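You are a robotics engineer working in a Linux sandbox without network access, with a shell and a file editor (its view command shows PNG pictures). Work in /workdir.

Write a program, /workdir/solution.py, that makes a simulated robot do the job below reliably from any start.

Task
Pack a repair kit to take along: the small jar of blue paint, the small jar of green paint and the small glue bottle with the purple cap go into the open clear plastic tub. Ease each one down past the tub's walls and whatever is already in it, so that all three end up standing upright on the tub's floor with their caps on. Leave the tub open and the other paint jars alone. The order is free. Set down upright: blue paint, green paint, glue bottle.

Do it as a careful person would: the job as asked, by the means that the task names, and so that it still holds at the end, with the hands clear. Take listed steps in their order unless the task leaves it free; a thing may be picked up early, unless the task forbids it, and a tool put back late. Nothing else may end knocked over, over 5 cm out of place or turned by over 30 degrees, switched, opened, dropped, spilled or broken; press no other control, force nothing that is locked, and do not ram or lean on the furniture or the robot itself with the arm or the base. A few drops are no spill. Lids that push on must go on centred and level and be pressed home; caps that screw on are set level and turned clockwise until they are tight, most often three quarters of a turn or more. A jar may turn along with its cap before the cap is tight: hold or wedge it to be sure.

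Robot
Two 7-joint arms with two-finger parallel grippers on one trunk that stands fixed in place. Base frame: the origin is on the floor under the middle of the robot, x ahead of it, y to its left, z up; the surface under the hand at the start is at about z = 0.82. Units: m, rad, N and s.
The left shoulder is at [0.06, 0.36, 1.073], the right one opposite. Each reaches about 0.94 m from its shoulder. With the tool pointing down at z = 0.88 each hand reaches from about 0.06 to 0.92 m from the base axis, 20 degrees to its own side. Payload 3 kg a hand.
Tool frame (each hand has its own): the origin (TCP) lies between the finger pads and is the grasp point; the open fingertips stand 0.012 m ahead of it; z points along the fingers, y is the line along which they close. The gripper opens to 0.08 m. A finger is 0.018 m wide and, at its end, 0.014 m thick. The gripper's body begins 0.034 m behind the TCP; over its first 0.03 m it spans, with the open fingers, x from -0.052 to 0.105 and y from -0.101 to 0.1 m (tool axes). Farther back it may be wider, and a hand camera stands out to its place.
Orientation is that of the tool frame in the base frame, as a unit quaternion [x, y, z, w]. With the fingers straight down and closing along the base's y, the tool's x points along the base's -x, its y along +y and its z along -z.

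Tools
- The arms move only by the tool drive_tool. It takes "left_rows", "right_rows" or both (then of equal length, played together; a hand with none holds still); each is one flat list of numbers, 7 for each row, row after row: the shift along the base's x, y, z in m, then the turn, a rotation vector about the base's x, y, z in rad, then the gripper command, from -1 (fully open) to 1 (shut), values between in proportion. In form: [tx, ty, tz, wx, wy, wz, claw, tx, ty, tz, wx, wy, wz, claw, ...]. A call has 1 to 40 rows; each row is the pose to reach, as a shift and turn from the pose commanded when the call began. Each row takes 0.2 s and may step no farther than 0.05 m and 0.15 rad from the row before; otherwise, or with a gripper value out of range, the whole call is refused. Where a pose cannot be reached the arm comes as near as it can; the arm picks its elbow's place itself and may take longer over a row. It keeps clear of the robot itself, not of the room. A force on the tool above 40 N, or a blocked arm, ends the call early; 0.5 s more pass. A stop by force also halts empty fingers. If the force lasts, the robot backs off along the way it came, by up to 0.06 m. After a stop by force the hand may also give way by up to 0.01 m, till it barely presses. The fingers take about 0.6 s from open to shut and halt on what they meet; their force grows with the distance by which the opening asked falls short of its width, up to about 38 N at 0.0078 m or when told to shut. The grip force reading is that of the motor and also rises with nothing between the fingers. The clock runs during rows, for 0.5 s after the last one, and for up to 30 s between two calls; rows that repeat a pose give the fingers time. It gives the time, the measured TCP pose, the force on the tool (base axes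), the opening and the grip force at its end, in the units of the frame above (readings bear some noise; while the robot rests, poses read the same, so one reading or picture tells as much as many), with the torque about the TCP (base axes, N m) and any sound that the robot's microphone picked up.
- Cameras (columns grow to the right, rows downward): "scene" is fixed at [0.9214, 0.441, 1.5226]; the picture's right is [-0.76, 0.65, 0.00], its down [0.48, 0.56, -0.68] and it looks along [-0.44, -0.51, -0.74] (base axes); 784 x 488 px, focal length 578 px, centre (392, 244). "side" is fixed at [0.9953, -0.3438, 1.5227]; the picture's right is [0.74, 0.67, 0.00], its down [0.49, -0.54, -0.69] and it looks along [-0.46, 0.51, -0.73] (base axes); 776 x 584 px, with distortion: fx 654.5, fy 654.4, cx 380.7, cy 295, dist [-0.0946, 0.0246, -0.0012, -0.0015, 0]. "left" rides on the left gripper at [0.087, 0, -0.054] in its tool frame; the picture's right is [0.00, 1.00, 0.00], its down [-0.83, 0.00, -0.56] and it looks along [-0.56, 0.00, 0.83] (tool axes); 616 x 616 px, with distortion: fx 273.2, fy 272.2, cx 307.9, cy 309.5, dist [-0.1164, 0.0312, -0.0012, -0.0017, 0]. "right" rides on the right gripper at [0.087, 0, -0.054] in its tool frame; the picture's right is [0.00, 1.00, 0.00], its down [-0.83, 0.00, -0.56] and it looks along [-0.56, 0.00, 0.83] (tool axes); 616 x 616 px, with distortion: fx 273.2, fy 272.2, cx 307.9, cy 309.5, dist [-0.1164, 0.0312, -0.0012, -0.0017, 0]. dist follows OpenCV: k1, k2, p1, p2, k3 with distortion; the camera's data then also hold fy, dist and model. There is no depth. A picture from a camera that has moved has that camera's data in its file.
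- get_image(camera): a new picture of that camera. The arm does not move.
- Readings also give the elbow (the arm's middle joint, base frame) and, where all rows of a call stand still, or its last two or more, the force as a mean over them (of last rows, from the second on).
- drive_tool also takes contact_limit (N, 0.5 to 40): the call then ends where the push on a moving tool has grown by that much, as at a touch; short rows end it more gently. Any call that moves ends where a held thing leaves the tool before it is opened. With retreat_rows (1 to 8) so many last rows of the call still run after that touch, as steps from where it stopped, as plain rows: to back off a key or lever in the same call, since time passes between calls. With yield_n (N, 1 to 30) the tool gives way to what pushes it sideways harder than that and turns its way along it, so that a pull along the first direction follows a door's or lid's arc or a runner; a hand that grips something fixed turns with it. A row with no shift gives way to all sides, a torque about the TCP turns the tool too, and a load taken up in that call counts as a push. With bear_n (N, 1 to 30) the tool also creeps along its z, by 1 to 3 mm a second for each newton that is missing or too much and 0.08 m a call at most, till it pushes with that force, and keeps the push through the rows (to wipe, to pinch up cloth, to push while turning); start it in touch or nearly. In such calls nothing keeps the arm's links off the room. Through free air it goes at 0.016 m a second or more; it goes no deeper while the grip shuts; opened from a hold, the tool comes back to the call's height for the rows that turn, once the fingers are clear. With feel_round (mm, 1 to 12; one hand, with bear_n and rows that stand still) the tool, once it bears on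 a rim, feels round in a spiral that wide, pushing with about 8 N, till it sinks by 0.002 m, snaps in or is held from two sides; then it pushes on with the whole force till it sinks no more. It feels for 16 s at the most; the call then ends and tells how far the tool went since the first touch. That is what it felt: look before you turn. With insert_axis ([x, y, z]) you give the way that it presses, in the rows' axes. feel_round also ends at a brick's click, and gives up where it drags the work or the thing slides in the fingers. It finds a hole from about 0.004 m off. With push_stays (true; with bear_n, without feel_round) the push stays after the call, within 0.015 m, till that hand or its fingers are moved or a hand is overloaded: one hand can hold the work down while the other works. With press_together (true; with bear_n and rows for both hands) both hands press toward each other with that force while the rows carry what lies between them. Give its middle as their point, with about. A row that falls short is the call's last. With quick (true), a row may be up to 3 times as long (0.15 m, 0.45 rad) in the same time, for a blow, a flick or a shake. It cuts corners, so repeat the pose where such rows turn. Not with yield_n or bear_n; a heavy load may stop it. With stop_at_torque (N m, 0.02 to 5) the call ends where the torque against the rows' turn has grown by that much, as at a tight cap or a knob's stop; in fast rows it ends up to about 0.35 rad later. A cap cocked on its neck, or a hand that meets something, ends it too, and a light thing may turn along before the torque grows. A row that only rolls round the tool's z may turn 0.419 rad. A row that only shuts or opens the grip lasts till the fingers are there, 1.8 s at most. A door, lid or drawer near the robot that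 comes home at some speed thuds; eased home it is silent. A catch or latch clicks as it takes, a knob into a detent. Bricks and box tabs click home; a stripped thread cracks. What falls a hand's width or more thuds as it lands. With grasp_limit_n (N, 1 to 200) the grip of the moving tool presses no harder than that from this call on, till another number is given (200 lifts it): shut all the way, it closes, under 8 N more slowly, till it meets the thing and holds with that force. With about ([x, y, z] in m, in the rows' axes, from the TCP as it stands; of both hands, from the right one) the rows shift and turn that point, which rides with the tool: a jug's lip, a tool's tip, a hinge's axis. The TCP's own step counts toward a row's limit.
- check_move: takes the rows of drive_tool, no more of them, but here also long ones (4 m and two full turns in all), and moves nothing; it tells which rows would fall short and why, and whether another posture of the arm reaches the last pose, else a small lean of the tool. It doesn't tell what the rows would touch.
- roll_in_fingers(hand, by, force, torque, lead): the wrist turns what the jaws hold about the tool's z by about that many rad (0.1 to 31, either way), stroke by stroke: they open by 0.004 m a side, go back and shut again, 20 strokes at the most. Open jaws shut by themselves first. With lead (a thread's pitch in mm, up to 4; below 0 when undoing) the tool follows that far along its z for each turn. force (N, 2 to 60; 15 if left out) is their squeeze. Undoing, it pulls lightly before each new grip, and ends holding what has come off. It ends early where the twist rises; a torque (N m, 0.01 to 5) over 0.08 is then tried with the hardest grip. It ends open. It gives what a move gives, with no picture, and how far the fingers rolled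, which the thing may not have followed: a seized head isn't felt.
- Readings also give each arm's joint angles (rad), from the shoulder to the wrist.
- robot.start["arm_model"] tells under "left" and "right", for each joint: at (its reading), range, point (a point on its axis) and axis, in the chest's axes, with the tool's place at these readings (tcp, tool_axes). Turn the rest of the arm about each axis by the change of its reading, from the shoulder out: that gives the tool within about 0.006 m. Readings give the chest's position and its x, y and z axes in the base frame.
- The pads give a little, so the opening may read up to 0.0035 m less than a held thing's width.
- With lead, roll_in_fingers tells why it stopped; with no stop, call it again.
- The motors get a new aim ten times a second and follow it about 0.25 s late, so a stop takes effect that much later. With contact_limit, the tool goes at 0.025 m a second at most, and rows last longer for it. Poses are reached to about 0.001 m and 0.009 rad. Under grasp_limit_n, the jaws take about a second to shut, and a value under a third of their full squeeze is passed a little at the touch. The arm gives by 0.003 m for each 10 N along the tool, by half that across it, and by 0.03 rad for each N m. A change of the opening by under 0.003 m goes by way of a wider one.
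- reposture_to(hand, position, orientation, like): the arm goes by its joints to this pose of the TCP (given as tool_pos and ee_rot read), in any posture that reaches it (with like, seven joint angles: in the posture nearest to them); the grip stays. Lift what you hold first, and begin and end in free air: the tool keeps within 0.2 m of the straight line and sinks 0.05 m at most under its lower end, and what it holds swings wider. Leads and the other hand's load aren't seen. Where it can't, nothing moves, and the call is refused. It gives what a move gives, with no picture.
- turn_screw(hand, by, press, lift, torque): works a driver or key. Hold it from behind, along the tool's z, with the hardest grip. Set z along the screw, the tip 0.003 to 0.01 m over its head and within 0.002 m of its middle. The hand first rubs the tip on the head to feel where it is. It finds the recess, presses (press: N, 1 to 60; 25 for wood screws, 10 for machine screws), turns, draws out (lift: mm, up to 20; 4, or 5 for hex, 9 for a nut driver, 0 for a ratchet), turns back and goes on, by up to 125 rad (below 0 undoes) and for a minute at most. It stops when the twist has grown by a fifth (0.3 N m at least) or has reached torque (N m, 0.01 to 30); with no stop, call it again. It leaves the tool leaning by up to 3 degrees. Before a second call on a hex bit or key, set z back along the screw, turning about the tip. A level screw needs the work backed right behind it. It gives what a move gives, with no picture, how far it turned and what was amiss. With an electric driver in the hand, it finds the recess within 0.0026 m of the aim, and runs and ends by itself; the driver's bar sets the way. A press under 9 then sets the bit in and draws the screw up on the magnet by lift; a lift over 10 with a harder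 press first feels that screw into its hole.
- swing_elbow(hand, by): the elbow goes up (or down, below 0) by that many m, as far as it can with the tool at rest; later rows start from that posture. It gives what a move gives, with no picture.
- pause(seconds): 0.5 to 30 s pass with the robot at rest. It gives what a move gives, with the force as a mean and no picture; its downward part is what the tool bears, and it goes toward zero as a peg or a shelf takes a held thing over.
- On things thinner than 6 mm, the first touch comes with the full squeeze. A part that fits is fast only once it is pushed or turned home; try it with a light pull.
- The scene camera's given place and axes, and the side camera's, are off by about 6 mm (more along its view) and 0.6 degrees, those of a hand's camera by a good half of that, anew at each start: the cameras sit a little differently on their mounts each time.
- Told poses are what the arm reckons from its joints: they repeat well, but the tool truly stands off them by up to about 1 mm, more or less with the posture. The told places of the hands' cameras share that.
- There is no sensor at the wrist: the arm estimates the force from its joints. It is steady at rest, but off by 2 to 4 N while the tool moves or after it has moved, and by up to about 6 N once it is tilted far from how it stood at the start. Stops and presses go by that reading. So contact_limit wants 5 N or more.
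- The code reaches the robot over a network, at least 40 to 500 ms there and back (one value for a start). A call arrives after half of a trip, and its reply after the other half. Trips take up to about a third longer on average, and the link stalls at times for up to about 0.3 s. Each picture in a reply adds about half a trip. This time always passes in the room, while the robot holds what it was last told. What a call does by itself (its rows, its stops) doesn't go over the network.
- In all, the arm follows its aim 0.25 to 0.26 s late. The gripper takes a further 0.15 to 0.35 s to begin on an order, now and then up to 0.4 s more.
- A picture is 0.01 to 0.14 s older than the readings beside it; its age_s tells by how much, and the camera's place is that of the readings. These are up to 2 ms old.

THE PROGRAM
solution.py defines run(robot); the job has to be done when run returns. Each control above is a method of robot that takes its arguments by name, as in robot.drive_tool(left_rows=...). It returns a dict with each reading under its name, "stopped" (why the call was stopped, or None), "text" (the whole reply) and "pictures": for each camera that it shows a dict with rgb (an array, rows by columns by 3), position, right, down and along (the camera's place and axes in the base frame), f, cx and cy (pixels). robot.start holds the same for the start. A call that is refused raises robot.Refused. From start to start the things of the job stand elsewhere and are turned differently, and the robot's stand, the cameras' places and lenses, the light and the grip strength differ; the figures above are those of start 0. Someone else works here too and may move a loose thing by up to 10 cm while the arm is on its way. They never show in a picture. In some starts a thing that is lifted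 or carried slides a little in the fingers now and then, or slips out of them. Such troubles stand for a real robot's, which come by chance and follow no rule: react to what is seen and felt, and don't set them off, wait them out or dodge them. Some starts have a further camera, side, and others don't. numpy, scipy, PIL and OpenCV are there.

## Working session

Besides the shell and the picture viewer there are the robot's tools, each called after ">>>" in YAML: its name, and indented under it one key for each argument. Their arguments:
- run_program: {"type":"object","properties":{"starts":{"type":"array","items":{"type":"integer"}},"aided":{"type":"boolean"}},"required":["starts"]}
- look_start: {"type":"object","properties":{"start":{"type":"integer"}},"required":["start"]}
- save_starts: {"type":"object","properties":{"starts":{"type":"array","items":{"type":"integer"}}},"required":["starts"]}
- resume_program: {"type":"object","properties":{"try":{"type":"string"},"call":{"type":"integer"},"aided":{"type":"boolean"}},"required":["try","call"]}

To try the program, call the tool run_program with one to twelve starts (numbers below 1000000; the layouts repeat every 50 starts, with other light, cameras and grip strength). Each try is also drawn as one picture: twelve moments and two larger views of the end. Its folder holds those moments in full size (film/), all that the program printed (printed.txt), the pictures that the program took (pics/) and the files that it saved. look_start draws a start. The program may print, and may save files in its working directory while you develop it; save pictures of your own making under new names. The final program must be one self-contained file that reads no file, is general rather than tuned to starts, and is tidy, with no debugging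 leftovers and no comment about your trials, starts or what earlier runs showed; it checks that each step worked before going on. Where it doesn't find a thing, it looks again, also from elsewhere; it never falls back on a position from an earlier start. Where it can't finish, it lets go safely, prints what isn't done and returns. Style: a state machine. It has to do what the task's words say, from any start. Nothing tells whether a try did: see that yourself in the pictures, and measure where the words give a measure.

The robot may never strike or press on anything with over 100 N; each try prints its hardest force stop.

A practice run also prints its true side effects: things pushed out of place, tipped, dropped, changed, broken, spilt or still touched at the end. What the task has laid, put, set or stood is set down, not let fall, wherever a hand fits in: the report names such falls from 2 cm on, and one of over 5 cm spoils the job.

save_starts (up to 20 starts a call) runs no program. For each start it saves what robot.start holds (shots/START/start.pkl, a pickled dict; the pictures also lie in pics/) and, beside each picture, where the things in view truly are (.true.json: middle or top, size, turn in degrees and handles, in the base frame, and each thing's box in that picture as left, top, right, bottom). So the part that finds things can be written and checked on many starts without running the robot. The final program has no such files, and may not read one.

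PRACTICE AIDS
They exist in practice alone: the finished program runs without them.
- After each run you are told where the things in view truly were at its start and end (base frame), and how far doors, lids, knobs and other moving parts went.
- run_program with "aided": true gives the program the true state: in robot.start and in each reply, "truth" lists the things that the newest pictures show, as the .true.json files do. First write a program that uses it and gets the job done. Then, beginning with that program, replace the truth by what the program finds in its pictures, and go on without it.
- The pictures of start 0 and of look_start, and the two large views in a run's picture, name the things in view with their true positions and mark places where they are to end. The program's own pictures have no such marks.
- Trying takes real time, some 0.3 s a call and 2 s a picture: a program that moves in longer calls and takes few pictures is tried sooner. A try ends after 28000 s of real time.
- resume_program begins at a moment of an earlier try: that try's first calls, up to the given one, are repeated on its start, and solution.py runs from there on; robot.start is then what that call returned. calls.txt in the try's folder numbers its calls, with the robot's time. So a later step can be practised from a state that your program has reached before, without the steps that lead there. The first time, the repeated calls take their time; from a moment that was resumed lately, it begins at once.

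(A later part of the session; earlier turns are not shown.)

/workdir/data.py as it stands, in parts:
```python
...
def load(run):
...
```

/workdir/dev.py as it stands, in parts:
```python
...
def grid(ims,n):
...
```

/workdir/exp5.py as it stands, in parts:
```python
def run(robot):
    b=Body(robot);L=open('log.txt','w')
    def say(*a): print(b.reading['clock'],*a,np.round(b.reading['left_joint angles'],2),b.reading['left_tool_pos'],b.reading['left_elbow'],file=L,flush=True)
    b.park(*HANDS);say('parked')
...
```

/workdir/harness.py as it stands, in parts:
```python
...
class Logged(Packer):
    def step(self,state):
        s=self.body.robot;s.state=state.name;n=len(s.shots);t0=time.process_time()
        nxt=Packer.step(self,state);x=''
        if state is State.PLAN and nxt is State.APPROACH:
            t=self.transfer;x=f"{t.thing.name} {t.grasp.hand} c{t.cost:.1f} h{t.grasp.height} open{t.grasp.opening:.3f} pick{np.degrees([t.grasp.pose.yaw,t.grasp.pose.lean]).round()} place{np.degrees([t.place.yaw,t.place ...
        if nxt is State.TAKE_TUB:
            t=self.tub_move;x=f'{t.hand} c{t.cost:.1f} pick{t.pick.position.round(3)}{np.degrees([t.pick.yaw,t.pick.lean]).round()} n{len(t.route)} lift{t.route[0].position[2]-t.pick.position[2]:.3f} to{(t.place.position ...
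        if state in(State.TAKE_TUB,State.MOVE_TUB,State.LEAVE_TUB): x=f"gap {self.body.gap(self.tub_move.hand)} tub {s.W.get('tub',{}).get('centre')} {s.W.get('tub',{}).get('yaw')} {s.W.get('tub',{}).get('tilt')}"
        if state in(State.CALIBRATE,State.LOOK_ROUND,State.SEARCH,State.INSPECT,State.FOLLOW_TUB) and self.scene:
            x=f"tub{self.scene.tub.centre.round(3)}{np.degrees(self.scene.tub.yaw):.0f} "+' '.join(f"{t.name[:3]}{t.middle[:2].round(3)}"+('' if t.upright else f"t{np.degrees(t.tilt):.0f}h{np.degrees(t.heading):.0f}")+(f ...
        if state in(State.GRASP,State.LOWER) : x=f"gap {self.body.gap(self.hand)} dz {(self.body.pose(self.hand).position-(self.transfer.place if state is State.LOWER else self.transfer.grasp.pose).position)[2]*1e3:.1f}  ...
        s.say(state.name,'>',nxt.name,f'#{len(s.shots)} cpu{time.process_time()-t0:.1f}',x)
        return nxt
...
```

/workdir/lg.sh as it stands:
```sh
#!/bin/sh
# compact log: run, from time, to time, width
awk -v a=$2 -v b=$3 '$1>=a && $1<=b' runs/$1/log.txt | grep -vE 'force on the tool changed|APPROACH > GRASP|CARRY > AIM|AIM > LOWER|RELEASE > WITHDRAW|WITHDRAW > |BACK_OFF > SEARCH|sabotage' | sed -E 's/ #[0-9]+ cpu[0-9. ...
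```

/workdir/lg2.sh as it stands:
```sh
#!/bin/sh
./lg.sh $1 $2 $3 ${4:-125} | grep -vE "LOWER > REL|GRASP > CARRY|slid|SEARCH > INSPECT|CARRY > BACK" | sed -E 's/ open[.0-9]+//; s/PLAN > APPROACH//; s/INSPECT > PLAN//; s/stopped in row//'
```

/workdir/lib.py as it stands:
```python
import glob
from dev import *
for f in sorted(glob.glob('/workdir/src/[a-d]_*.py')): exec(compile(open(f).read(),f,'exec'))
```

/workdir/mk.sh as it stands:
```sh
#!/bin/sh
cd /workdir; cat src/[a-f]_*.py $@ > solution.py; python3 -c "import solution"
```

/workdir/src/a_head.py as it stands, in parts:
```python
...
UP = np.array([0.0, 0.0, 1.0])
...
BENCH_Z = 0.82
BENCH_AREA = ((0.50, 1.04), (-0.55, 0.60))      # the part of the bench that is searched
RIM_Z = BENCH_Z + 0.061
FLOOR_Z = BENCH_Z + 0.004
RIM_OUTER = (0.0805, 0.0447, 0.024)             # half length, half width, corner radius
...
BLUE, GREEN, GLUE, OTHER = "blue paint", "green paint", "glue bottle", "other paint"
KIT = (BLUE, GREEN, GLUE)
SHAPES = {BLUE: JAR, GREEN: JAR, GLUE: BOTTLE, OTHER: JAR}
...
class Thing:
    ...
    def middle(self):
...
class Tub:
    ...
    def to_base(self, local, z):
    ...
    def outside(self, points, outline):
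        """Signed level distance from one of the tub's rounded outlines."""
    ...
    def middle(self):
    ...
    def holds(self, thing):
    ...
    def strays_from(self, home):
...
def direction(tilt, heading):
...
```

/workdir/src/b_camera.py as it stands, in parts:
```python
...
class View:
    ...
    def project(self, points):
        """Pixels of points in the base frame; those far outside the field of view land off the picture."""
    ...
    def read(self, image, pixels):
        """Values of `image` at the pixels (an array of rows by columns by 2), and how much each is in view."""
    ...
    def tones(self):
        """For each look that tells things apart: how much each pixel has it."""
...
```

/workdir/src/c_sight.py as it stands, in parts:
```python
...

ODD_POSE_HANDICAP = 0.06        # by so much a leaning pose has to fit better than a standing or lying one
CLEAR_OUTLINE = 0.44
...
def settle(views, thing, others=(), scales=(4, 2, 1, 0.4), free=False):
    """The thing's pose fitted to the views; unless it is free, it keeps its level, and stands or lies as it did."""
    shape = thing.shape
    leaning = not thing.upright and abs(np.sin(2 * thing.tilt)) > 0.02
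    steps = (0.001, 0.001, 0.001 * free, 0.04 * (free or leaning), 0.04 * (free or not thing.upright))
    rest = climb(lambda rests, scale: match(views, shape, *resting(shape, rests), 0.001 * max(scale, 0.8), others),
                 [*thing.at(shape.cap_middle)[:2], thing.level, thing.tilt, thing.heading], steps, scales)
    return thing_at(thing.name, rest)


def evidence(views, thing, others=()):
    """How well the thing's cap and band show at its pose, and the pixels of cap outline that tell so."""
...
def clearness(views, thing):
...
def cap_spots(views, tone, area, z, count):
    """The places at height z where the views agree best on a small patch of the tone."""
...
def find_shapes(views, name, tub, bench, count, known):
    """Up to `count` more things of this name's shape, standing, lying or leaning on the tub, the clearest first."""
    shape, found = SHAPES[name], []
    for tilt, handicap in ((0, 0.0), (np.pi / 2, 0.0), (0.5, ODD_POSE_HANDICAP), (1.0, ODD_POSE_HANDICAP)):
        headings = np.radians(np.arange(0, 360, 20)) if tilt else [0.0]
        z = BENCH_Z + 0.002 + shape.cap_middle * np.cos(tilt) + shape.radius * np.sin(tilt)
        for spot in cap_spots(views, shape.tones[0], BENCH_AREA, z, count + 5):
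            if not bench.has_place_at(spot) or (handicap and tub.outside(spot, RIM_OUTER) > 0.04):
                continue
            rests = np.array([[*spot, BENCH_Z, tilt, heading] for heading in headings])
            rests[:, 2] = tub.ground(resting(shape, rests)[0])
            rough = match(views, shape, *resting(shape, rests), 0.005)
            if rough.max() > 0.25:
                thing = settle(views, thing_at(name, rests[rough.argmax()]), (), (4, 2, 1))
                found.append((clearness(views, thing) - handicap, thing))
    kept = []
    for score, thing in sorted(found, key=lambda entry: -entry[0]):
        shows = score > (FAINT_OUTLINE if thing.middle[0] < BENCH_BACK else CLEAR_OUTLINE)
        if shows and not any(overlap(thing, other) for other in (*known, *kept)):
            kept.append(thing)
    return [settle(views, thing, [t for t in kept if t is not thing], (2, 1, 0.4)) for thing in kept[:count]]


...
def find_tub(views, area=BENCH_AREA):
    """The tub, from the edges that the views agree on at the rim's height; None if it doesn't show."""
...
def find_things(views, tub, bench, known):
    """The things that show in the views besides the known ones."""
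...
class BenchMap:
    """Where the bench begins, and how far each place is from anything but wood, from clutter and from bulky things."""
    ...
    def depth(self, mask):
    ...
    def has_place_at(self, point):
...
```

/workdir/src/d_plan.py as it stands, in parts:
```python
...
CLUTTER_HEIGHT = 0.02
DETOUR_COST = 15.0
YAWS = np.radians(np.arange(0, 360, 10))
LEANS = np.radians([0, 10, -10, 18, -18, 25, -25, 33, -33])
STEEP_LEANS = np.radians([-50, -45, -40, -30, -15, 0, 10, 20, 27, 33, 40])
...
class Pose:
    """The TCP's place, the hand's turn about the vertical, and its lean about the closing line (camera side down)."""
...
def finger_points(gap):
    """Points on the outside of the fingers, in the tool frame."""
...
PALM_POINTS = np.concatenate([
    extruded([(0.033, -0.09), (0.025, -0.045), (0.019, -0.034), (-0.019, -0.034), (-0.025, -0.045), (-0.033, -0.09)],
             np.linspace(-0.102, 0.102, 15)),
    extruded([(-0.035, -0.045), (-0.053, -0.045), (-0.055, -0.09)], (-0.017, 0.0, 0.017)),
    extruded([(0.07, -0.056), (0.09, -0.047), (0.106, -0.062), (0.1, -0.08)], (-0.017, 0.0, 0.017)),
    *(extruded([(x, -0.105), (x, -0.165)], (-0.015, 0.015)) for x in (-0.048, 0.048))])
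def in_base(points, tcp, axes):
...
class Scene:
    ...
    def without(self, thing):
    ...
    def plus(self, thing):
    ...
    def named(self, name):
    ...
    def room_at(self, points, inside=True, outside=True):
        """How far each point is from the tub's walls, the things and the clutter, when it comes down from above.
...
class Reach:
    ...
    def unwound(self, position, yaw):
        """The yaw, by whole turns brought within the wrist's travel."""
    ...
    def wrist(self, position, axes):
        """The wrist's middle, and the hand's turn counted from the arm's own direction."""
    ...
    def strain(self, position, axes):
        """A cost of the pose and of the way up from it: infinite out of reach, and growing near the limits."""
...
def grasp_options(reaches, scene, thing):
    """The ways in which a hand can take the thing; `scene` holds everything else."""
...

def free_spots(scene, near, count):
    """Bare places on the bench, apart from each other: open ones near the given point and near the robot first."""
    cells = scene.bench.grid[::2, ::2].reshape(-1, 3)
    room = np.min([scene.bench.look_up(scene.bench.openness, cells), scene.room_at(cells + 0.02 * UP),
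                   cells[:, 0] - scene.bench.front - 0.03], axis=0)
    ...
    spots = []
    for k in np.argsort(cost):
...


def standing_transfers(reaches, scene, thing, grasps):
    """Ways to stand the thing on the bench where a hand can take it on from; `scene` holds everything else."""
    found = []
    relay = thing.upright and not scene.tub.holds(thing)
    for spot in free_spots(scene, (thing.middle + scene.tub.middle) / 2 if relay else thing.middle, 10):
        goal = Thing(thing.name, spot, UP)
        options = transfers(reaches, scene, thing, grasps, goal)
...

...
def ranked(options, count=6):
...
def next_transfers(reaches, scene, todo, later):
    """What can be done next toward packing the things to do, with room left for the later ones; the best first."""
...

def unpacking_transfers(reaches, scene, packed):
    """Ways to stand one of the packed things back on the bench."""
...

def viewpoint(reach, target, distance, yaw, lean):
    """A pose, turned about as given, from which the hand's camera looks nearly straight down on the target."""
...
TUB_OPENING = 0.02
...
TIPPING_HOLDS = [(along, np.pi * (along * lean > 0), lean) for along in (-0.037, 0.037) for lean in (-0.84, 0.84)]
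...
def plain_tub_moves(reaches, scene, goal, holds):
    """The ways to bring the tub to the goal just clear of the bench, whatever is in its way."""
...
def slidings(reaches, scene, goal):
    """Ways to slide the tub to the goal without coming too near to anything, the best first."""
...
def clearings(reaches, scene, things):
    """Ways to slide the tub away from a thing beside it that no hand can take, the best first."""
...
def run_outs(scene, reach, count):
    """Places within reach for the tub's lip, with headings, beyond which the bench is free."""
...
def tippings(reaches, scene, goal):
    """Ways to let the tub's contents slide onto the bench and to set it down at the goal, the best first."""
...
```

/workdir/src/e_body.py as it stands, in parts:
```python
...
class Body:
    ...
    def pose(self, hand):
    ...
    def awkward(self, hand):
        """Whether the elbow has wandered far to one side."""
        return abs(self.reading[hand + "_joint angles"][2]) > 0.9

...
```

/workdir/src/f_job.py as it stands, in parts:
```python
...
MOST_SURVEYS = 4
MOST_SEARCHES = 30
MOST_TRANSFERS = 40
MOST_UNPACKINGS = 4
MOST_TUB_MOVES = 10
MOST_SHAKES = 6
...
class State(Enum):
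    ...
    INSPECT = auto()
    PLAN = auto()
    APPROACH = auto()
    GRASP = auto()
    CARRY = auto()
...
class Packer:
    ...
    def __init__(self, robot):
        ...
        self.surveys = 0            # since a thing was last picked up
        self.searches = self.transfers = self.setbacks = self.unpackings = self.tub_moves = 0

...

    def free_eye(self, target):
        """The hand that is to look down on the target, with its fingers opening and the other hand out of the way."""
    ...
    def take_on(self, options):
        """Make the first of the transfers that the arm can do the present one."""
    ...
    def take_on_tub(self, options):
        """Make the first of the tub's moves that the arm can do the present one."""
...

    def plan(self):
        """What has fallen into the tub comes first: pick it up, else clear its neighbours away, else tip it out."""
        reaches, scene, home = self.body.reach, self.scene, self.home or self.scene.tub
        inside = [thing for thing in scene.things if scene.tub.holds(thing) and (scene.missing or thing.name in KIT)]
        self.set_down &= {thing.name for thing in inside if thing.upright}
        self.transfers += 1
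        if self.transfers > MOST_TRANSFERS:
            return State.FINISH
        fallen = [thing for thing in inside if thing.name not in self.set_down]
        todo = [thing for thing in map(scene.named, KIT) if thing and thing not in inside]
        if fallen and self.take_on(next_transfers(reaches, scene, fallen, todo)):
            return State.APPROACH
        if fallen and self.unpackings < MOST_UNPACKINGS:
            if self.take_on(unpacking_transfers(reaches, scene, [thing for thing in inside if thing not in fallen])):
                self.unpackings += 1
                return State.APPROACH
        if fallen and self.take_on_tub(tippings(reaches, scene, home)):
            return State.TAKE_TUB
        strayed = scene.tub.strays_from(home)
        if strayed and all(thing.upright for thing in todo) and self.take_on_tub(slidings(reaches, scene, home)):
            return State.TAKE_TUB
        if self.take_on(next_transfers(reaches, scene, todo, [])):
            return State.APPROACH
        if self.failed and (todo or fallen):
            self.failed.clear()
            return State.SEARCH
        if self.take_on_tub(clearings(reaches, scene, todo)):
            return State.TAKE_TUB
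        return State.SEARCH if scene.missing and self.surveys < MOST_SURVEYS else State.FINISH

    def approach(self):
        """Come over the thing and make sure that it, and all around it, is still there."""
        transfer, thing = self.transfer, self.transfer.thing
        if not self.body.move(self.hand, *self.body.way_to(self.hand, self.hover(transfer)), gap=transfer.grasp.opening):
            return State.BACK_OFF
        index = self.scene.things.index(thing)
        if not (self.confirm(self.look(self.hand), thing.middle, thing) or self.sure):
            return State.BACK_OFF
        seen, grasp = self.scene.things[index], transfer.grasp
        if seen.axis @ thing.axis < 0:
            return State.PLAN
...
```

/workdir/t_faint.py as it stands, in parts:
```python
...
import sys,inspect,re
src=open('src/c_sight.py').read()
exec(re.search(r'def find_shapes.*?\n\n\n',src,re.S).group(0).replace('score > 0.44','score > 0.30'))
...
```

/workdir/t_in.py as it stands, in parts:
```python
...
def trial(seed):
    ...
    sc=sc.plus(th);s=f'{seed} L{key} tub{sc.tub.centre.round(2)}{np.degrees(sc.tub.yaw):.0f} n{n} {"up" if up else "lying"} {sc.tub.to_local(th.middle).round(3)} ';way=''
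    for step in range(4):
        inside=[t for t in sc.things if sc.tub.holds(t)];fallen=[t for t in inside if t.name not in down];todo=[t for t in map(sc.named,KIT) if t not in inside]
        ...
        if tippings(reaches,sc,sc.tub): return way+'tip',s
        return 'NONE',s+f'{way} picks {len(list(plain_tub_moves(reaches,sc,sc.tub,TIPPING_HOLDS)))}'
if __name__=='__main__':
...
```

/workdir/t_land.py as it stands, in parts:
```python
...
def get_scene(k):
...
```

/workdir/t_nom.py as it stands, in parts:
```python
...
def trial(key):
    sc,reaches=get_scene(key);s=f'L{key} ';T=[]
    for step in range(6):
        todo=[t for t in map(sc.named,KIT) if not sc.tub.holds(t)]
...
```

```bash
cd /workdir && cat > t_179.py <<'E'
from t_land import *
def lying(name,mid,h,z=BENCH_Z):
    ax=direction(np.pi/2,np.radians(h));return Thing(name,np.r_[mid,z+SHAPES[name].radius]-SHAPES[name].height/2*ax,ax)
sc0,reaches=get_scene(29);oth=sc0.named(OTHER)
A=replace(sc0,tub=Tub(np.array([.796,-.005]),np.radians(45)),things=(oth,lying(GREEN,(.872,-.101),54),lying(BLUE,(.83,.027),36,FLOOR_Z),Thing(GLUE,np.array([.72,-.11,BENCH_Z]),UP)))
B=replace(sc0,tub=Tub(np.array([.764,.012]),np.radians(45)),things=(oth,Thing(GREEN,np.array([.74,-.26,BENCH_Z]),UP),lying(BLUE,(.792,.044),39,FLOOR_Z),Thing(GLUE,np.array([.735,-.019,FLOOR_Z]),UP)))
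for sc in(A,B):
    M=list(plain_tub_moves(reaches,sc,sc.tub,TIPPING_HOLDS));print('picks',[(m.hand,round(float(m.cost),1),m.pick.position.round(3),np.degrees([m.pick.yaw,m.pick.lean]).round()) for m in M])
    print({h:len(run_outs(sc,r,12)) for h,r in reaches.items()},len(tippings(reaches,sc,sc.tub)))
E
python3 t_179.py
```

```text
picks []
{'left': 105, 'right': 94} 0
picks []
{'left': 97, 'right': 65} 0
```

```bash
cd /workdir && grep -E "PLAN > TAKE" runs/035_start179/log.txt | cut -c1-160; cat >> t_179.py <<'E'
hp=np.r_[finger_points(TUB_OPENING), PALM_POINTS]
for sc in(A,B):
  for (along,turn,lean),side in itertools.product(TIPPING_HOLDS,(-1,1)):
    p=Pose(sc.tub.to_base([along,0.041*side],RIM_Z-.004),sc.tub.yaw+turn,lean);P=in_base(hp,p.position,p.axes);r=sc.room_at(P)
    print(along,side,np.degrees([p.yaw,lean]).round(),'room',r.min().round(4),hp[r.argmin()].round(3),{h:(float(R.strain(p.position,p.axes).round(1)),float(np.linalg.norm(R.wrist(p.position+.1*UP,p.axes)[0]-R.shoulder).round(3))) for h,R in reaches.items()})
E
python3 t_179.py
```

```text
384.8 PLAN > TAKE_TUB #98 cpu1.9 left c11.1 pick[ 0.741 -0.004  0.877][225. -48.] end[0.69 0.2  0.94][280.  64.]
picks []
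{'left': 105, 'right': 94} 0
picks []
{'left': 97, 'right': 65} 0
-0.037 -1 [225. -48.] room -0.0063 [-0.054 -0.017 -0.075] {'left': (inf, 0.736), 'right': (inf, 0.592)}
-0.037 1 [225. -48.] room 0.0005 [-0.032  0.058 -0.082] {'left': (0.6, 0.654), 'right': (inf, 0.561)}
-0.037 -1 [45. 48.] room -0.01 [ 0.077  0.017 -0.053] {'left': (inf, 0.736), 'right': (0.9, 0.592)}
-0.037 1 [45. 48.] room 0.0005 [ 0.032 -0.058 -0.082] {'left': (0.6, 0.654), 'right': (2.6, 0.561)}
0.037 -1 [ 45. -48.] room -0.005 [-0.033 -0.102 -0.09 ] {'left': (inf, 0.857), 'right': (inf, 0.955)}
0.037 1 [ 45. -48.] room 0.0045 [-0.019 -0.073 -0.034] {'left': (inf, 0.788), 'right': (inf, 0.935)}
0.037 -1 [225.  48.] room -0.005 [ 0.033  0.102 -0.09 ] {'left': (inf, 0.857), 'right': (inf, 0.955)}
0.037 1 [225.  48.] room 0.0045 [ 0.019  0.015 -0.034] {'left': (inf, 0.788), 'right': (inf, 0.935)}
-0.037 -1 [225. -48.] room -0.0038 [ 0.01  -0.036 -0.023] {'left': (1.8, 0.7), 'right': (inf, 0.568)}
-0.037 1 [225. -48.] room -0.0019 [ 0.01   0.036 -0.023] {'left': (0.6, 0.619), 'right': (inf, 0.54)}
-0.037 -1 [45. 48.] room -0.0038 [-0.01   0.036 -0.023] {'left': (1.8, 0.7), 'right': (1.9, 0.568)}
-0.037 1 [45. 48.] room -0.0019 [-0.01  -0.036 -0.023] {'left': (0.6, 0.619), 'right': (3.9, 0.54)}
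0.037 -1 [ 45. -48.] room 0.0045 [-0.019  0.015 -0.034] {'left': (inf, 0.822), 'right': (inf, 0.935)}
0.037 1 [ 45. -48.] room 0.0045 [-0.019 -0.073 -0.034] {'left': (inf, 0.753), 'right': (inf, 0.917)}
0.037 -1 [225.  48.] room 0.0045 [ 0.019 -0.073 -0.034] {'left': (inf, 0.822), 'right': (inf, 0.935)}
0.037 1 [225.  48.] room 0.0045 [ 0.019  0.015 -0.034] {'left': (inf, 0.753), 'right': (inf, 0.917)}
```

```bash
cd /workdir && python3 - <<'E'
p='src/d_plan.py';s=open(p).read()
s=s.replace('''def free_spots(scene, near, count):
    """Bare places on the bench, apart from each other: open ones near the given point and near the robot first."""
    cells = scene.bench.grid[::2, ::2].reshape(-1, 3)
''','''def free_spots(scene, near, count, from_tub=0.0):
    """Bare places on the bench, apart from each other: open ones near the given point and near the robot first."""
    cells = scene.bench.grid[::2, ::2].reshape(-1, 3)
    cells = cells[scene.tub.outside(cells, RIM_OUTER) > from_tub]
''')
s=s.replace('''def standing_transfers(reaches, scene, thing, grasps):
    """Ways to stand the thing on the bench where a hand can take it on from; `scene` holds everything else."""
    found = []
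    relay = thing.upright and not scene.tub.holds(thing)
    for spot in free_spots(scene, (thing.middle + scene.tub.middle) / 2 if relay else thing.middle, 10):
''','''def standing_transfers(reaches, scene, thing, grasps, from_tub=0.0):
    """Ways to stand the thing on the bench where a hand can take it on from; `scene` holds everything else."""
    found = []
    relay = thing.upright and not scene.tub.holds(thing) and not from_tub
    for spot in free_spots(scene, (thing.middle + scene.tub.middle) / 2 if relay else thing.middle, 10, from_tub):
''')
old=s[s.index('def unpacking_transfers'):s.index('def viewpoint')]
s=s.replace(old,'''def room_making_transfers(reaches, scene, things):
    """Ways to take one of the things that stand in or near the tub well away from it."""
    for thing in things:
        if thing.upright and scene.tub.outside(thing.middle, RIM_OUTER) < ELBOW_ROOM:
            rest = scene.without(thing)
            yield from ranked(standing_transfers(reaches, rest, thing, grasp_options(reaches, rest, thing), ELBOW_ROOM + 0.01))


''')
s=s.replace('''DETOUR_COST = 15.0
''','''DETOUR_COST = 15.0
ELBOW_ROOM = 0.12               # that a hand needs round the tub to tip it
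''')
open(p,'w').write(s)

p='src/f_job.py';s=open(p).read()
old=s[s.index('    def plan(self):'):s.index('    def approach(self):')]
s=s.replace(old,'''    def plan(self):
        """Choose what comes next: what has fallen into the tub, the tub's way back to its place, or the next thing."""
        reaches, scene = self.body.reach, self.scene
        self.set_down &= {thing.name for thing in scene.things if thing.upright and scene.tub.holds(thing)}
        self.plans += 1
        _, fallen, todo = self.sorted_things()
        if self.plans > MOST_PLANS:
            return State.FINISH
        if fallen and self.rescues < MOST_RESCUES:
            return State.RESCUE
        strayed = self.home and scene.tub.strays_from(self.home)
        if strayed and all(thing.upright for thing in todo) and self.take_on_tub(slidings(reaches, scene, self.home)):
            return State.TAKE_TUB
        if self.take_on(next_transfers(reaches, scene, todo, [])):
            return State.APPROACH
        if self.failed and todo:
            self.failed.clear()
            return State.SEARCH
        if self.take_on_tub(clearings(reaches, scene, todo)):
            return State.TAKE_TUB
        return State.SEARCH if scene.missing and self.surveys < MOST_SURVEYS else State.FINISH

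    def rescue(self):
        """Get at what has fallen into the tub: pick it up, else take its neighbours out, else tip it out."""
        self.rescues += 1
        reaches, scene = self.body.reach, self.scene
        packed, fallen, todo = self.sorted_things()
        if self.take_on(next_transfers(reaches, scene, fallen, todo)) or self.take_on(room_making_transfers(reaches, scene, packed)):
            return State.APPROACH
        if self.take_on_tub(tippings(reaches, scene, self.home or scene.tub)):
            return State.TAKE_TUB
        if self.take_on(room_making_transfers(reaches, scene, todo)):
            return State.APPROACH
        if self.failed:
            self.failed.clear()
            return State.SEARCH
        self.rescues = MOST_RESCUES
        return State.PLAN

''')
s=s.replace('''    def free_eye(self, target):''','''    def sorted_things(self):
        """What has been set down in the tub, what has come into it otherwise, and what is yet to go in."""
        scene = self.scene
        inside = [thing for thing in scene.things if scene.tub.holds(thing) and (scene.missing or thing.name in KIT)]
        packed = [thing for thing in inside if thing.name in self.set_down]
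        todo = [thing for thing in map(scene.named, KIT) if thing and thing not in inside]
        return packed, [thing for thing in inside if thing not in packed], todo

    def free_eye(self, target):''')
s=s.replace('MOST_TRANSFERS = 40\nMOST_UNPACKINGS = 4\n','MOST_PLANS = 50\nMOST_RESCUES = 25\n')
s=s.replace('self.searches = self.transfers = self.setbacks = self.unpackings = self.tub_moves = 0','self.searches = self.plans = self.rescues = self.tub_moves = self.setbacks = 0')
s=s.replace('    PLAN = auto()\n','    PLAN = auto()\n    RESCUE = auto()\n')
open(p,'w').write(s)
s=open('harness.py').read().replace("if state is State.PLAN and nxt is State.APPROACH","if state in(State.PLAN,State.RESCUE) and nxt is State.APPROACH");open('harness.py','w').write(s)
s=open('t_in.py').read().replace("        return 'NONE'","        t=next(room_making_transfers(reaches,sc,todo),None)\n        if t: sc=sc.without(t.thing).plus(t.goal);way+='r';continue\n        return 'NONE'").replace('unpacking_transfers','room_making_transfers').replace('range(4)','range(6)');open('t_in.py','w').write(s)
E
sed -i 's/PLAN > APPROACH\/\/;/(PLAN|RESCUE) > APPROACH\/\/;/; s/LOWER > REL|/LOWER > REL|PLAN > RESC|/' lg2.sh; cat lg2.sh
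python3 - <<'E'
exec(open('/workdir/t_179.py').read().split('for sc in(A,B)')[0])
for sc in (A,B):
    t=next(room_making_transfers(reaches,sc,[sc.named(GLUE)]));print(t.goal.foot,t.cost);sc=sc.without(t.thing).plus(t.goal);print([round(float(m.cost),1) for m in tippings(reaches,sc,sc.tub)])
E
time python3 t_in.py 500 120
```

```text
#!/bin/sh
./lg.sh $1 $2 $3 ${4:-125} | grep -vE "LOWER > REL|PLAN > RESC|GRASP > CARRY|slid|SEARCH > INSPECT|CARRY > BACK" | sed -E 's/ open[.0-9]+//; s/(PLAN|RESCUE) > APPROACH//; s/INSPECT > PLAN//; s/stopped in row//'
[ 0.71 -0.21  0.82] 1.311631100904905
[12.5, 12.7, 12.7, 12.8, 12.8, 12.9, 12.9, 13.0, 13.4, 13.4]
[ 0.71 -0.2   0.82] 3.3286455358528446
[12.2, 12.2, 12.4, 12.7, 13.0, 13.0, 13.2, 13.3, 13.4, 13.8]
534 L21 tub[ 0.71 -0.02]173 n1 up [ 0.05  -0.004] u picks 0
Counter({('pick', 'up'): 45, ('nofit', 'ly'): 20, ('utip', 'ly'): 18, ('tip', 'ly'): 16, ('pick', 'ly'): 9, ('tip', 'up'): 7, ('uutip', 'up'): 1, ('upick', 'ly'): 1, ('NONE', 'up'): 1, ('utip', 'up'): 1, ('upick', 'up'): 1})
real	3m39.603s
user	6m10.054s
sys	0m8.151s
```

```bash
cd /workdir && ./mk.sh harness.py
```

```text
(no output)
```

>>> resume_program:
  try: "037_start157"
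  call: 163
  aided: true

```text
start 157: the program ran to its end; ended at 750 s after 250 calls; force stops 0; side effects: pot slate blue tipped; picture: runs/039_start157/film.png
truly, at the start (base frame, m): slate blue paint pot middle [0.8, 0.25, 0.845], turned -90.0 degrees; carry box top [0.714, 0.028, 0.824], turned 25.0 degrees; moss green paint pot middle [0.8, -0.13, 0.845], turned -90.0 degrees; super glue bottle middle [0.76, -0.23, 0.862], turned -90.0 degrees; yellow ochre pot lid middle [0.76, 0.35, 0.868], turned -90.0 degrees; slate blue pot lid middle [0.8, 0.25, 0.868], turned -90.0 degrees; yellow ochre paint pot middle [0.76, 0.35, 0.845], turned -90.0 degrees; super glue cap middle [0.76, -0.23, 0.892], turned -90.0 degrees; storage tub middle [0.714, 0.028, 0.85], turned 25.0 degrees; moss green pot lid middle [0.8, -0.13, 0.868], turned -90.0 degrees
truly, at the end (base frame, m): slate blue paint pot middle [0.745, 0.227, 0.848], turned -168.0 degrees; carry box top [0.714, -0.008, 0.824], turned 26.0 degrees; moss green paint pot middle [0.714, -0.007, 0.849], turned -30.0 degrees; super glue bottle middle [0.676, -0.026, 0.866], turned -145.0 degrees; yellow ochre pot lid middle [0.76, 0.35, 0.868], turned -90.0 degrees; lid middle [0.78, -0.5, 0.833], turned -90.0 degrees; yellow ochre paint pot middle [0.76, 0.35, 0.845], turned -90.0 degrees
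truly, parts that move: primer spray button slides from 0 (shut) to 3 (open) mm: -0 at the start, -0 to -0 on the way, -0 at the end
Not set down upright in the tub: blue paint
```

```bash
cd /workdir && ./lg2.sh 039_start157 0 1400 170 | grep -v "LOOK_ROUND"
```

```text
330.9 CALIBRATE > INSPECT tub[.712 -.006]27 gre[.711 -.006] blu[.73 .085]t90h149 glu[.674 -.024]
348.2  tub[.715 -.007]26 gre[.712 -.007] blu[.73 .083]t90h-30 glu[.676 -.024]
348.2  green right c104.6 h.048 pick[26. .] place[26. -.] goal[.715 -.007 .824] tilt0
381.4 INSPECT > SEARCH tub[.715 -.007]26 blu[.73 .083]t90h-30 glu[.676 -.023] gre[.715 -.007]
396.6 INSPECT > SEARCH tub[.715 -.007]26 glu[.674 -.023] gre[.713 -.005] blu[.724 .08]t90h114
416.7 INSPECT > SEARCH tub[.715 -.007]27 glu[.674 -.024] gre[.713 -.005] blu[.724 .08]t90h-63
434.1  tub[.715 -.007]26 glu[.67 -.029] gre[.712 -.003] blu[.732 .091]t90h-17
434.1  glue right c101.0 h.066 pick[26. .] place[26. .] goal[.677 -.025 .824] tilt0
466.8 INSPECT > SEARCH tub[.715 -.007]26 gre[.712 -.003] blu[.732 .091]t90h-17 glu[.677 -.025]
480.9 INSPECT > SEARCH tub[.715 -.007]26 gre[.713 -.005] glu[.682 -.021] blu[.725 .08]t90h115
501.1 INSPECT > SEARCH tub[.715 -.007]27 gre[.711 -.005] glu[.682 -.021] blu[.725 .08]t90h-62
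533.2  tub[.715 -.007]26 gre[.712 -.004] blu[.721 .08]t90h100 glu[.681 -.011]t15h-77
533.2  glue right c2.1 h.066 pick[103. 10.] place[376. -5.] goal[.74 -.12 .82] tilt0
587.1 INSPECT > SEARCH tub[.715 -.007]26 gre[.713 -.004] blu[.725 .08]t90h115 glu[.717 -.126]
607.4 INSPECT > SEARCH tub[.715 -.007]26 gre[.713 -.005] blu[.724 .08]t90h-63 glu[.717 -.126]
625.0  tub[.715 -.007]26 gre[.713 -.004] glu[.717 -.126] blu[.727 .082]t90h119
632.8  blue left c9.1 h.048 pick[299. 33.] place[56. -57.] goal[.71 .15 .82] tilt0
637.6 APPROACH > PLAN 
645.1  blue left c12.9 h.022 pick[-53. 20.] place[-120. 20.] goal[.753 .243 .837] tilt90
695.4  tub[.715 -.007]26 gre[.714 -.006] glu[.718 -.126] blu[.757 .23]t90h-2
702.5 check: left hand would fall short: row 3, 4, 5, 6, 7, 8, 9, 10 (row 3: joint 7 at its end (1 is at the shoulder); short by .02 m and .733 rad; another posture of th
702.5 check: left hand would fall short: row 3, 4, 5, 6, 7, 8, 9, 10 (row 3: joint 7 at its end (1 is at the shoulder); short by .02 m and .733 rad; another posture of th
702.5 check: left hand would fall short: row 3, 4, 5, 6, 7, 8, 9, 10 (row 3: joint 7 at its end (1 is at the shoulder); short by .02 m and .733 rad; another posture of th
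702.5 check: left hand would fall short: row 3, 4, 5, 6, 7, 8, 9, 10 (row 3: joint 7 at its end (1 is at the shoulder); short by .02 m and .733 rad; another posture of th
702.5 check: left hand would fall short: row 3, 4, 5, 6, 7, 8, 9, 10 (row 3: joint 7 at its end (1 is at the shoulder); short by .02 m and .733 rad; another posture of th
702.5 check: left hand would fall short: row 3, 4, 5, 6, 7, 8, 9, 10 (row 3: joint 7 at its end (1 is at the shoulder); short by .02 m and .733 rad; another posture of th
702.5 check: left hand would fall short: row 3, 4, 5, 6, 7, 8, 9, 10 (row 3: joint 7 at its end (1 is at the shoulder); short by .02 m and .733 rad; another posture of th
702.5 check: left hand would fall short: row 3, 4, 5, 6, 7, 8, 9, 10 (row 3: joint 7 at its end (1 is at the shoulder); short by .02 m and .733 rad; another posture of th
702.5 check: left hand would fall short: row 3, 4, 5, 6, 7, 8, 9, 10 (row 3: joint 7 at its end (1 is at the shoulder); short by .02 m and .733 rad; another posture of th
702.5 check: left hand would fall short: row 3, 4, 5, 6, 7, 8, 9, 10 (row 3: joint 7 at its end (1 is at the shoulder); short by .02 m and .733 rad; another posture of th
702.5 check: left hand would fall short: row 3, 4, 5, 6, 7, 8, 9, 10 (row 3: joint 7 at its end (1 is at the shoulder); short by .019 m and .663 rad; another posture of t
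702.5 check: left hand would fall short: row 3, 4, 5, 6, 7, 8, 9, 10 (row 3: joint 7 at its end (1 is at the shoulder); short by .019 m and .663 rad; another posture of t
702.5  glue right c100.0 h.066 pick[376. .] place[26. -.] goal[.677 -.026 .824] tilt0
739.8  tub[.715 -.007]26 gre[.714 -.006] blu[.757 .23]t90h-2 glu[.677 -.026]
747.0 check: left hand would fall short: row 3, 4, 5, 6, 7, 8, 9, 10 (row 3: joint 7 at its end (1 is at the shoulder); short by .02 m and .733 rad; another posture of th
747.0 check: left hand would fall short: row 3, 4, 5, 6, 7, 8, 9, 10 (row 3: joint 7 at its end (1 is at the shoulder); short by .02 m and .733 rad; another posture of th
747.0 check: left hand would fall short: row 3, 4, 5, 6, 7, 8, 9, 10 (row 3: joint 7 at its end (1 is at the shoulder); short by .02 m and .733 rad; another posture of th
747.0 check: left hand would fall short: row 3, 4, 5, 6, 7, 8, 9, 10 (row 3: joint 7 at its end (1 is at the shoulder); short by .02 m and .733 rad; another posture of th
747.0 check: left hand would fall short: row 3, 4, 5, 6, 7, 8, 9, 10 (row 3: joint 7 at its end (1 is at the shoulder); short by .02 m and .733 rad; another posture of th
747.0 check: left hand would fall short: row 3, 4, 5, 6, 7, 8, 9, 10 (row 3: joint 7 at its end (1 is at the shoulder); short by .02 m and .733 rad; another posture of th
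747.0 check: left hand would fall short: row 3, 4, 5, 6, 7, 8, 9, 10 (row 3: joint 7 at its end (1 is at the shoulder); short by .02 m and .733 rad; another posture of th
747.0 check: left hand would fall short: row 3, 4, 5, 6, 7, 8, 9, 10 (row 3: joint 7 at its end (1 is at the shoulder); short by .02 m and .733 rad; another posture of th
747.0 check: left hand would fall short: row 3, 4, 5, 6, 7, 8, 9, 10 (row 3: joint 7 at its end (1 is at the shoulder); short by .02 m and .733 rad; another posture of th
747.0 check: left hand would fall short: row 3, 4, 5, 6, 7, 8, 9, 10 (row 3: joint 7 at its end (1 is at the shoulder); short by .02 m and .733 rad; another posture of th
747.0 check: left hand would fall short: row 3, 4, 5, 6, 7, 8, 9, 10 (row 3: joint 7 at its end (1 is at the shoulder); short by .019 m and .646 rad; another posture of t
747.0 check: left hand would fall short: row 3, 4, 5, 6, 7, 8, 9, 10 (row 3: joint 7 at its end (1 is at the shoulder); short by .019 m and .646 rad; another posture of t
747.0 PLAN > FINISH 
747.0 FINISH > END 
747.0 END {'blue': ([.745, .227, .848], 180), 'green': ([.714, -.007, .849], 0), 'glue': ([.676, -.026, .866], 0), 'tub': ([.714, -.008, .85], 0), 'other': ([.76, .35, .8
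```

```bash
cd /workdir && cat > t_157.py <<'E'
from t_land import *
from t_109 import load as L
S,V=L('039_start157');print(S[-1][2]['left_joint angles'],S[-1][2]['left_tool_pos'],S[-2][2]['left_joint angles'])
def lying(name,mid,h,z=BENCH_Z):
    ax=direction(np.pi/2,np.radians(h));return Thing(name,np.r_[mid,z+SHAPES[name].radius]-SHAPES[name].height/2*ax,ax)
sc0,reaches=get_scene(7);oth=sc0.named(OTHER);b=lying(BLUE,(.757,.23),-2)
sc=replace(sc0,tub=Tub(np.array([.715,-.007]),np.radians(26)),things=(oth,b,Thing(GREEN,np.array([.714,-.006,FLOOR_Z]),UP),Thing(GLUE,np.array([.677,-.026,FLOOR_Z]),UP)))
for t in next_transfers(reaches,sc,[b],[]):
    g=t.grasp;R=reaches[g.hand];print(g.hand,round(float(t.cost),1),g.height,np.degrees([R.unwound(g.pose.position,g.pose.yaw),g.pose.lean,R.unwound(t.place.position,t.place.yaw),t.place.lean]).round(),t.goal.foot.round(2),np.degrees(R.wrist(g.pose.position,g.pose.axes)[1]).round())
E
python3 t_157.py
```

```text
[0.728, -0.726, -0.895, 2.459, -0.579, 1.244, 0.18] [0.45, 0.4801, 1.08] [0.73, -0.726, -0.895, 2.459, -0.579, 1.244, 0.18]
left 10.4 0.048 [ -2. -15. -90. -15.] [0.74 0.25 0.84] 8.0
left 10.4 0.048 [ -2.   0. -90.   0.] [0.74 0.25 0.84] 8.0
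left 10.6 0.048 [ -2. -15. -90. -15.] [0.74 0.29 0.84] 8.0
left 10.6 0.048 [ -2.   0. -90.   0.] [0.74 0.29 0.84] 8.0
left 11.0 0.048 [  -2.  -15. -120.  -15.] [0.75 0.24 0.84] 8.0
left 11.1 0.048 [  -2.    0. -120.    0.] [0.75 0.24 0.84] 8.0
```

```bash
cd /workdir && python3 - <<'E'
import pickle,glob,numpy as np
for f in sorted(glob.glob('runs/03[26]_start*/shots.pkl')):
    S=pickle.load(open(f,'rb'));L=[]
    for s in S:
        for h in('left','right'):
            p=s[2][h+'_tool_pos']
            if abs(p[0]-.45)<.01 and abs(abs(p[1])-.48)<.01:
                x=(h[0],round(s[2][h+'_joint angles'][2],2))
                if x not in L: L.append(x)
    print(f[5:17],' '.join(f'{a}{b}' for a,b in L[:14]))
E
```

```text
032_start68/ r-0.26 l-0.13 r-0.21 l-0.04 l-0.05
032_start69/ r-0.3 l-0.2
032_start70/ r-0.24 l-0.21
032_start71/ l-0.3 r-0.27 l-0.33 l-0.32 l-0.28 l-0.27
032_start72/ r-0.33 l-0.22 r-0.24 l-0.18
032_start73/ r-0.3 r-0.33 r-0.28 l0.06 r-0.25 l0.11
036_start201 r-0.27 r-0.21 r-0.2 r-0.15 r-0.11 r-0.05 l-0.09 r-0.19 r-0.14 l-0.16 r-0.12 r-0.13 r-0.08 l-0.11
036_start204 l-0.29 r-0.31 r-0.27 l0.32 r-0.2 r-0.14 r-0.1 l0.38 r-0.01 l0.35 r0.01 l0.14
036_start207 r-0.33 r-0.28 r-0.22 l-0.56 r-0.16 r-0.11 r-0.07 r-0.03 r-0.0 l-0.59
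036_start209 r-0.33 r-0.3 l-0.18 r-0.37 r-0.23 l-0.1 r0.09 r0.14 r0.11 l-0.17 r0.27 r0.35 r0.33 r0.44
036_start212 r-0.28 r-0.25 r-0.19 r-0.14 l0.04 r0.59 r0.7 l0.11 r0.21 r0.27 l0.15
036_start216 r-0.36 r-0.33 l-0.14 r-0.31 l-0.12 r-0.76 r-0.73 r-0.7 r-0.72 r-0.74 r-0.3 l-0.27 l-0.3
036_start221 l-0.26 r-0.25 l-0.3 l-0.23 l-0.29 l-0.22
036_start229 l-0.25 r-0.29 l-0.26 r-0.06
```

```bash
cd /workdir && python3 - <<'E'
p='src/e_body.py';s=open(p).read()
s=s.replace('''"_joint angles"][2]) > 0.9''','''"_joint angles"][2]) > 0.55''');open(p,'w').write(s)
p='src/c_sight.py';s=open(p).read()
s=s.replace('''    """Up to `count` more things of this name's shape, standing, lying or leaning on the tub, the clearest first."""
    shape, found = SHAPES[name], []
    for tilt, handicap in ((0, 0.0), (np.pi / 2, 0.0), (0.5, ODD_POSE_HANDICAP), (1.0, ODD_POSE_HANDICAP)):
        headings = np.radians(np.arange(0, 360, 20)) if tilt else [0.0]
        z = BENCH_Z + 0.002 + shape.cap_middle * np.cos(tilt) + shape.radius * np.sin(tilt)
        for spot in cap_spots(views, shape.tones[0], BENCH_AREA, z, count + 5):
            if not bench.has_place_at(spot) or (handicap and tub.outside(spot, RIM_OUTER) > 0.04):
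                continue
''','''    """Up to `count` more things of this name's shape, on either end, lying or leaning on the tub, the clearest first."""
    shape, found = SHAPES[name], []
    for tilt in (0.0, np.pi / 2, 0.5, 1.0, np.pi):
        handicap = 0.0 if tilt in (0.0, np.pi / 2) else ODD_POSE_HANDICAP
        headings = np.radians(np.arange(0, 360, 20)) if 0 < tilt < np.pi else [0.0]
        z = BENCH_Z + 0.002 + shape.cap_middle * np.cos(tilt) + shape.depth(tilt)
        for spot in cap_spots(views, shape.tones[0], BENCH_AREA, z, count + 5):
            if not bench.has_place_at(spot) or (0 < tilt < np.pi / 2 and tub.outside(spot, RIM_OUTER) > 0.04):
                continue
''')
s=s.replace('''    leaning = not thing.upright and abs(np.sin(2 * thing.tilt)) > 0.02
    steps = (0.001, 0.001, 0.001 * free, 0.04 * (free or leaning), 0.04 * (free or not thing.upright))
''','''    on_end = abs(thing.axis[2]) > 0.989
    leaning = not on_end and abs(thing.axis[2]) > 0.01
    steps = (0.001, 0.001, 0.001 * free, 0.04 * (free or leaning), 0.04 * (free or not on_end))
''')
s=s.replace("by so much a leaning pose has to fit better than a standing or lying one","by so much any other pose has to fit better than a standing or lying one")
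open(p,'w').write(s)
E
cat > t_inv.py <<'E'
from t_109 import *
def sh(T): return [(t.name[:3],t.middle.round(3).tolist(),round(np.degrees(t.tilt)),round(np.degrees(t.heading)),round(float(clearness(views,t)),2)) for t in T]
def groups(S):
    G=[]
    for i,s in enumerate(S):
        if s[3] not in('SEARCH','CALIBRATE'): continue
        if G and G[-1][-1]==i-1: G[-1].append(i)
        else: G.append([i])
    return G
if __name__=='__main__':
  for run,sel in(('039_start157',slice(0,6)),('036_start209',slice(6,10))):
    S,V=load(run)
    for g in groups(S)[sel]:
        views=[V(i) for i in g];tub=find_tub(views);b=BenchMap(views,tub,None);T=find_things(views,tub,b,[]);print(run,g[0],sh(T),[(x['centre'],x['tilt']) for x in S[g[-1]][4] if 'blue paint' in x['name']])
E
python3 t_inv.py
```

```text
039_start157 0 [('oth', [0.76, 0.351, 0.846], 0, 0, 0.75), ('blu', [0.72, 0.09, 0.846], 180, 0, 0.68), ('gre', [0.711, -0.006, 0.85], 0, 0, 0.56), ('glu', [0.674, -0.024, 0.868], 0, 0, 0.64)] [([0.72, 0.089, 0.848], 180)]
039_start157 16 [('oth', [0.76, 0.351, 0.846], 0, 0, 0.67), ('gre', [0.713, -0.005, 0.85], 0, 0, 0.58), ('blu', [0.72, 0.09, 0.846], 180, 0, 0.64), ('glu', [0.674, -0.023, 0.868], 0, 0, 0.64)] [([0.72, 0.089, 0.848], 180)]
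039_start157 21 [('blu', [0.72, 0.09, 0.846], 180, 0, 0.67), ('oth', [0.759, 0.351, 0.846], 0, 0, 0.59), ('gre', [0.713, -0.005, 0.85], 0, 0, 0.52), ('glu', [0.674, -0.024, 0.868], 0, 0, 0.63)] [([0.72, 0.089, 0.848], 180)]
039_start157 28 [('oth', [0.76, 0.351, 0.846], 0, 0, 0.69), ('blu', [0.72, 0.09, 0.846], 180, 0, 0.68), ('gre', [0.713, -0.004, 0.85], 0, 0, 0.53)] [([0.72, 0.089, 0.848], 180)]
039_start157 40 [('oth', [0.76, 0.351, 0.846], 0, 0, 0.68), ('gre', [0.713, -0.005, 0.85], 0, 0, 0.58), ('blu', [0.72, 0.09, 0.846], 180, 0, 0.63), ('glu', [0.682, -0.02, 0.868], 0, 0, 0.65)] [([0.72, 0.089, 0.848], 180)]
039_start157 45 [('blu', [0.72, 0.09, 0.846], 180, 0, 0.67), ('oth', [0.759, 0.351, 0.846], 0, 0, 0.58), ('gre', [0.713, -0.005, 0.85], 0, 0, 0.48), ('glu', [0.682, -0.021, 0.868], 0, 0, 0.65)] [([0.72, 0.089, 0.848], 180)]
036_start209 65 [('oth', [0.761, 0.349, 0.846], 0, 0, 0.65), ('oth', [0.777, 0.097, 0.841], 90, 70, 0.46), ('blu', [0.749, 0.115, 0.85], 180, 0, 0.44), ('glu', [0.76, -0.231, 0.864], 0, 0, 0.6)] [([0.748, 0.115, 0.852], 180)]
036_start209 73 [('oth', [0.76, 0.35, 0.846], 0, 0, 0.62), ('blu', [0.749, 0.115, 0.85], 180, 0, 0.49), ('glu', [0.76, -0.231, 0.864], 0, 0, 0.57)] [([0.748, 0.115, 0.852], 180)]
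036_start209 80 [('oth', [0.761, 0.349, 0.846], 0, 0, 0.65), ('gre', [0.76, -0.023, 0.837], 90, 4, 0.53), ('blu', [0.802, -0.095, 0.837], 90, 3, 0.04), ('glu', [0.76, -0.23, 0.864], 0, 0, 0.6)] [([0.788, -0.078, 0.837], 90)]
036_start209 100 [('oth', [0.761, 0.349, 0.846], 0, 0, 0.65), ('gre', [0.763, -0.023, 0.837], 90, 1, 0.51), ('blu', [0.704, -0.021, 0.837], 90, 9, 0.43), ('glu', [0.76, -0.23, 0.864], 0, 0, 0.61)] [([0.702, -0.021, 0.837], 90)]
```

```bash
cd /workdir && cat > t_80.py <<'E'
from t_inv import *
import t_inv
tiles=[]
for run,g0 in(('036_start209',80),('036_start201',39),('036_start201',55)):
    S,V=load(run);g=[g for g in groups(S) if g[0]==g0][0];views=t_inv.views=[V(i) for i in g];tub=find_tub(views);b=BenchMap(views,tub,None)
    T={t['name']:t for i in g for t in S[i][4]};p,l=np.array(T['slate blue paint pot']['centre']),np.array(T['slate blue pot lid']['centre']);a=(l-p)/np.linalg.norm(l-p);a[2]=0
    true=settle(views,Thing(BLUE,p-.025*a,a),(),(2,1,.4));print(run,g,'true',p,sh([true]),evidence(views,true).round(2),'found',sh(find_shapes(views,OTHER,tub,b,4,[])))
    row=[]
    for v in views[-4:]:
        c=v.project(p).astype(int);big=np.pad(v.rgb,((100,100),(100,100),(0,0)));x=big[c[1]+40:c[1]+160,c[0]+40:c[0]+160,::-1]
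        row.append(cv2.resize(x,(240,240)) if x.size else np.zeros((240,240,3)))
    tiles.append(np.hstack(row))
cv2.imwrite('v.png',np.uint8(np.vstack(tiles)))
E
python3 t_80.py
```

```text
036_start209 [80, 81, 82, 83] true [ 0.788 -0.078  0.837] [('blu', [0.789, -0.079, 0.837], 90, -100, 0.61)] [  0.71   0.37 124.55] found [('oth', [0.761, 0.349, 0.846], 0, 0, 0.65), ('oth', [0.76, -0.023, 0.837], 90, 4, 0.53), ('oth', [0.802, -0.095, 0.837], 90, -177, 0.42)]
036_start201 [39, 40, 41, 42] true [ 0.731 -0.154  0.837] [('blu', [0.728, -0.156, 0.837], 90, -170, 0.56)] [  0.69   0.26 207.38] found [('oth', [0.76, 0.35, 0.846], 0, 0, 0.68), ('oth', [0.797, -0.131, 0.846], 0, 0, 0.6), ('oth', [0.728, -0.156, 0.837], 90, -171, 0.57)]
036_start201 [55, 56, 57, 58] true [0.743 0.098 0.849] [('blu', [0.723, 0.097, 0.849], 90, -9, 0.14)] [  0.19   0.02 163.53] found [('oth', [0.76, 0.35, 0.846], 0, 0, 0.68), ('oth', [0.798, -0.13, 0.846], 0, 0, 0.61), ('oth', [0.743, 0.097, 0.85], 0, 0, 0.56)]
```

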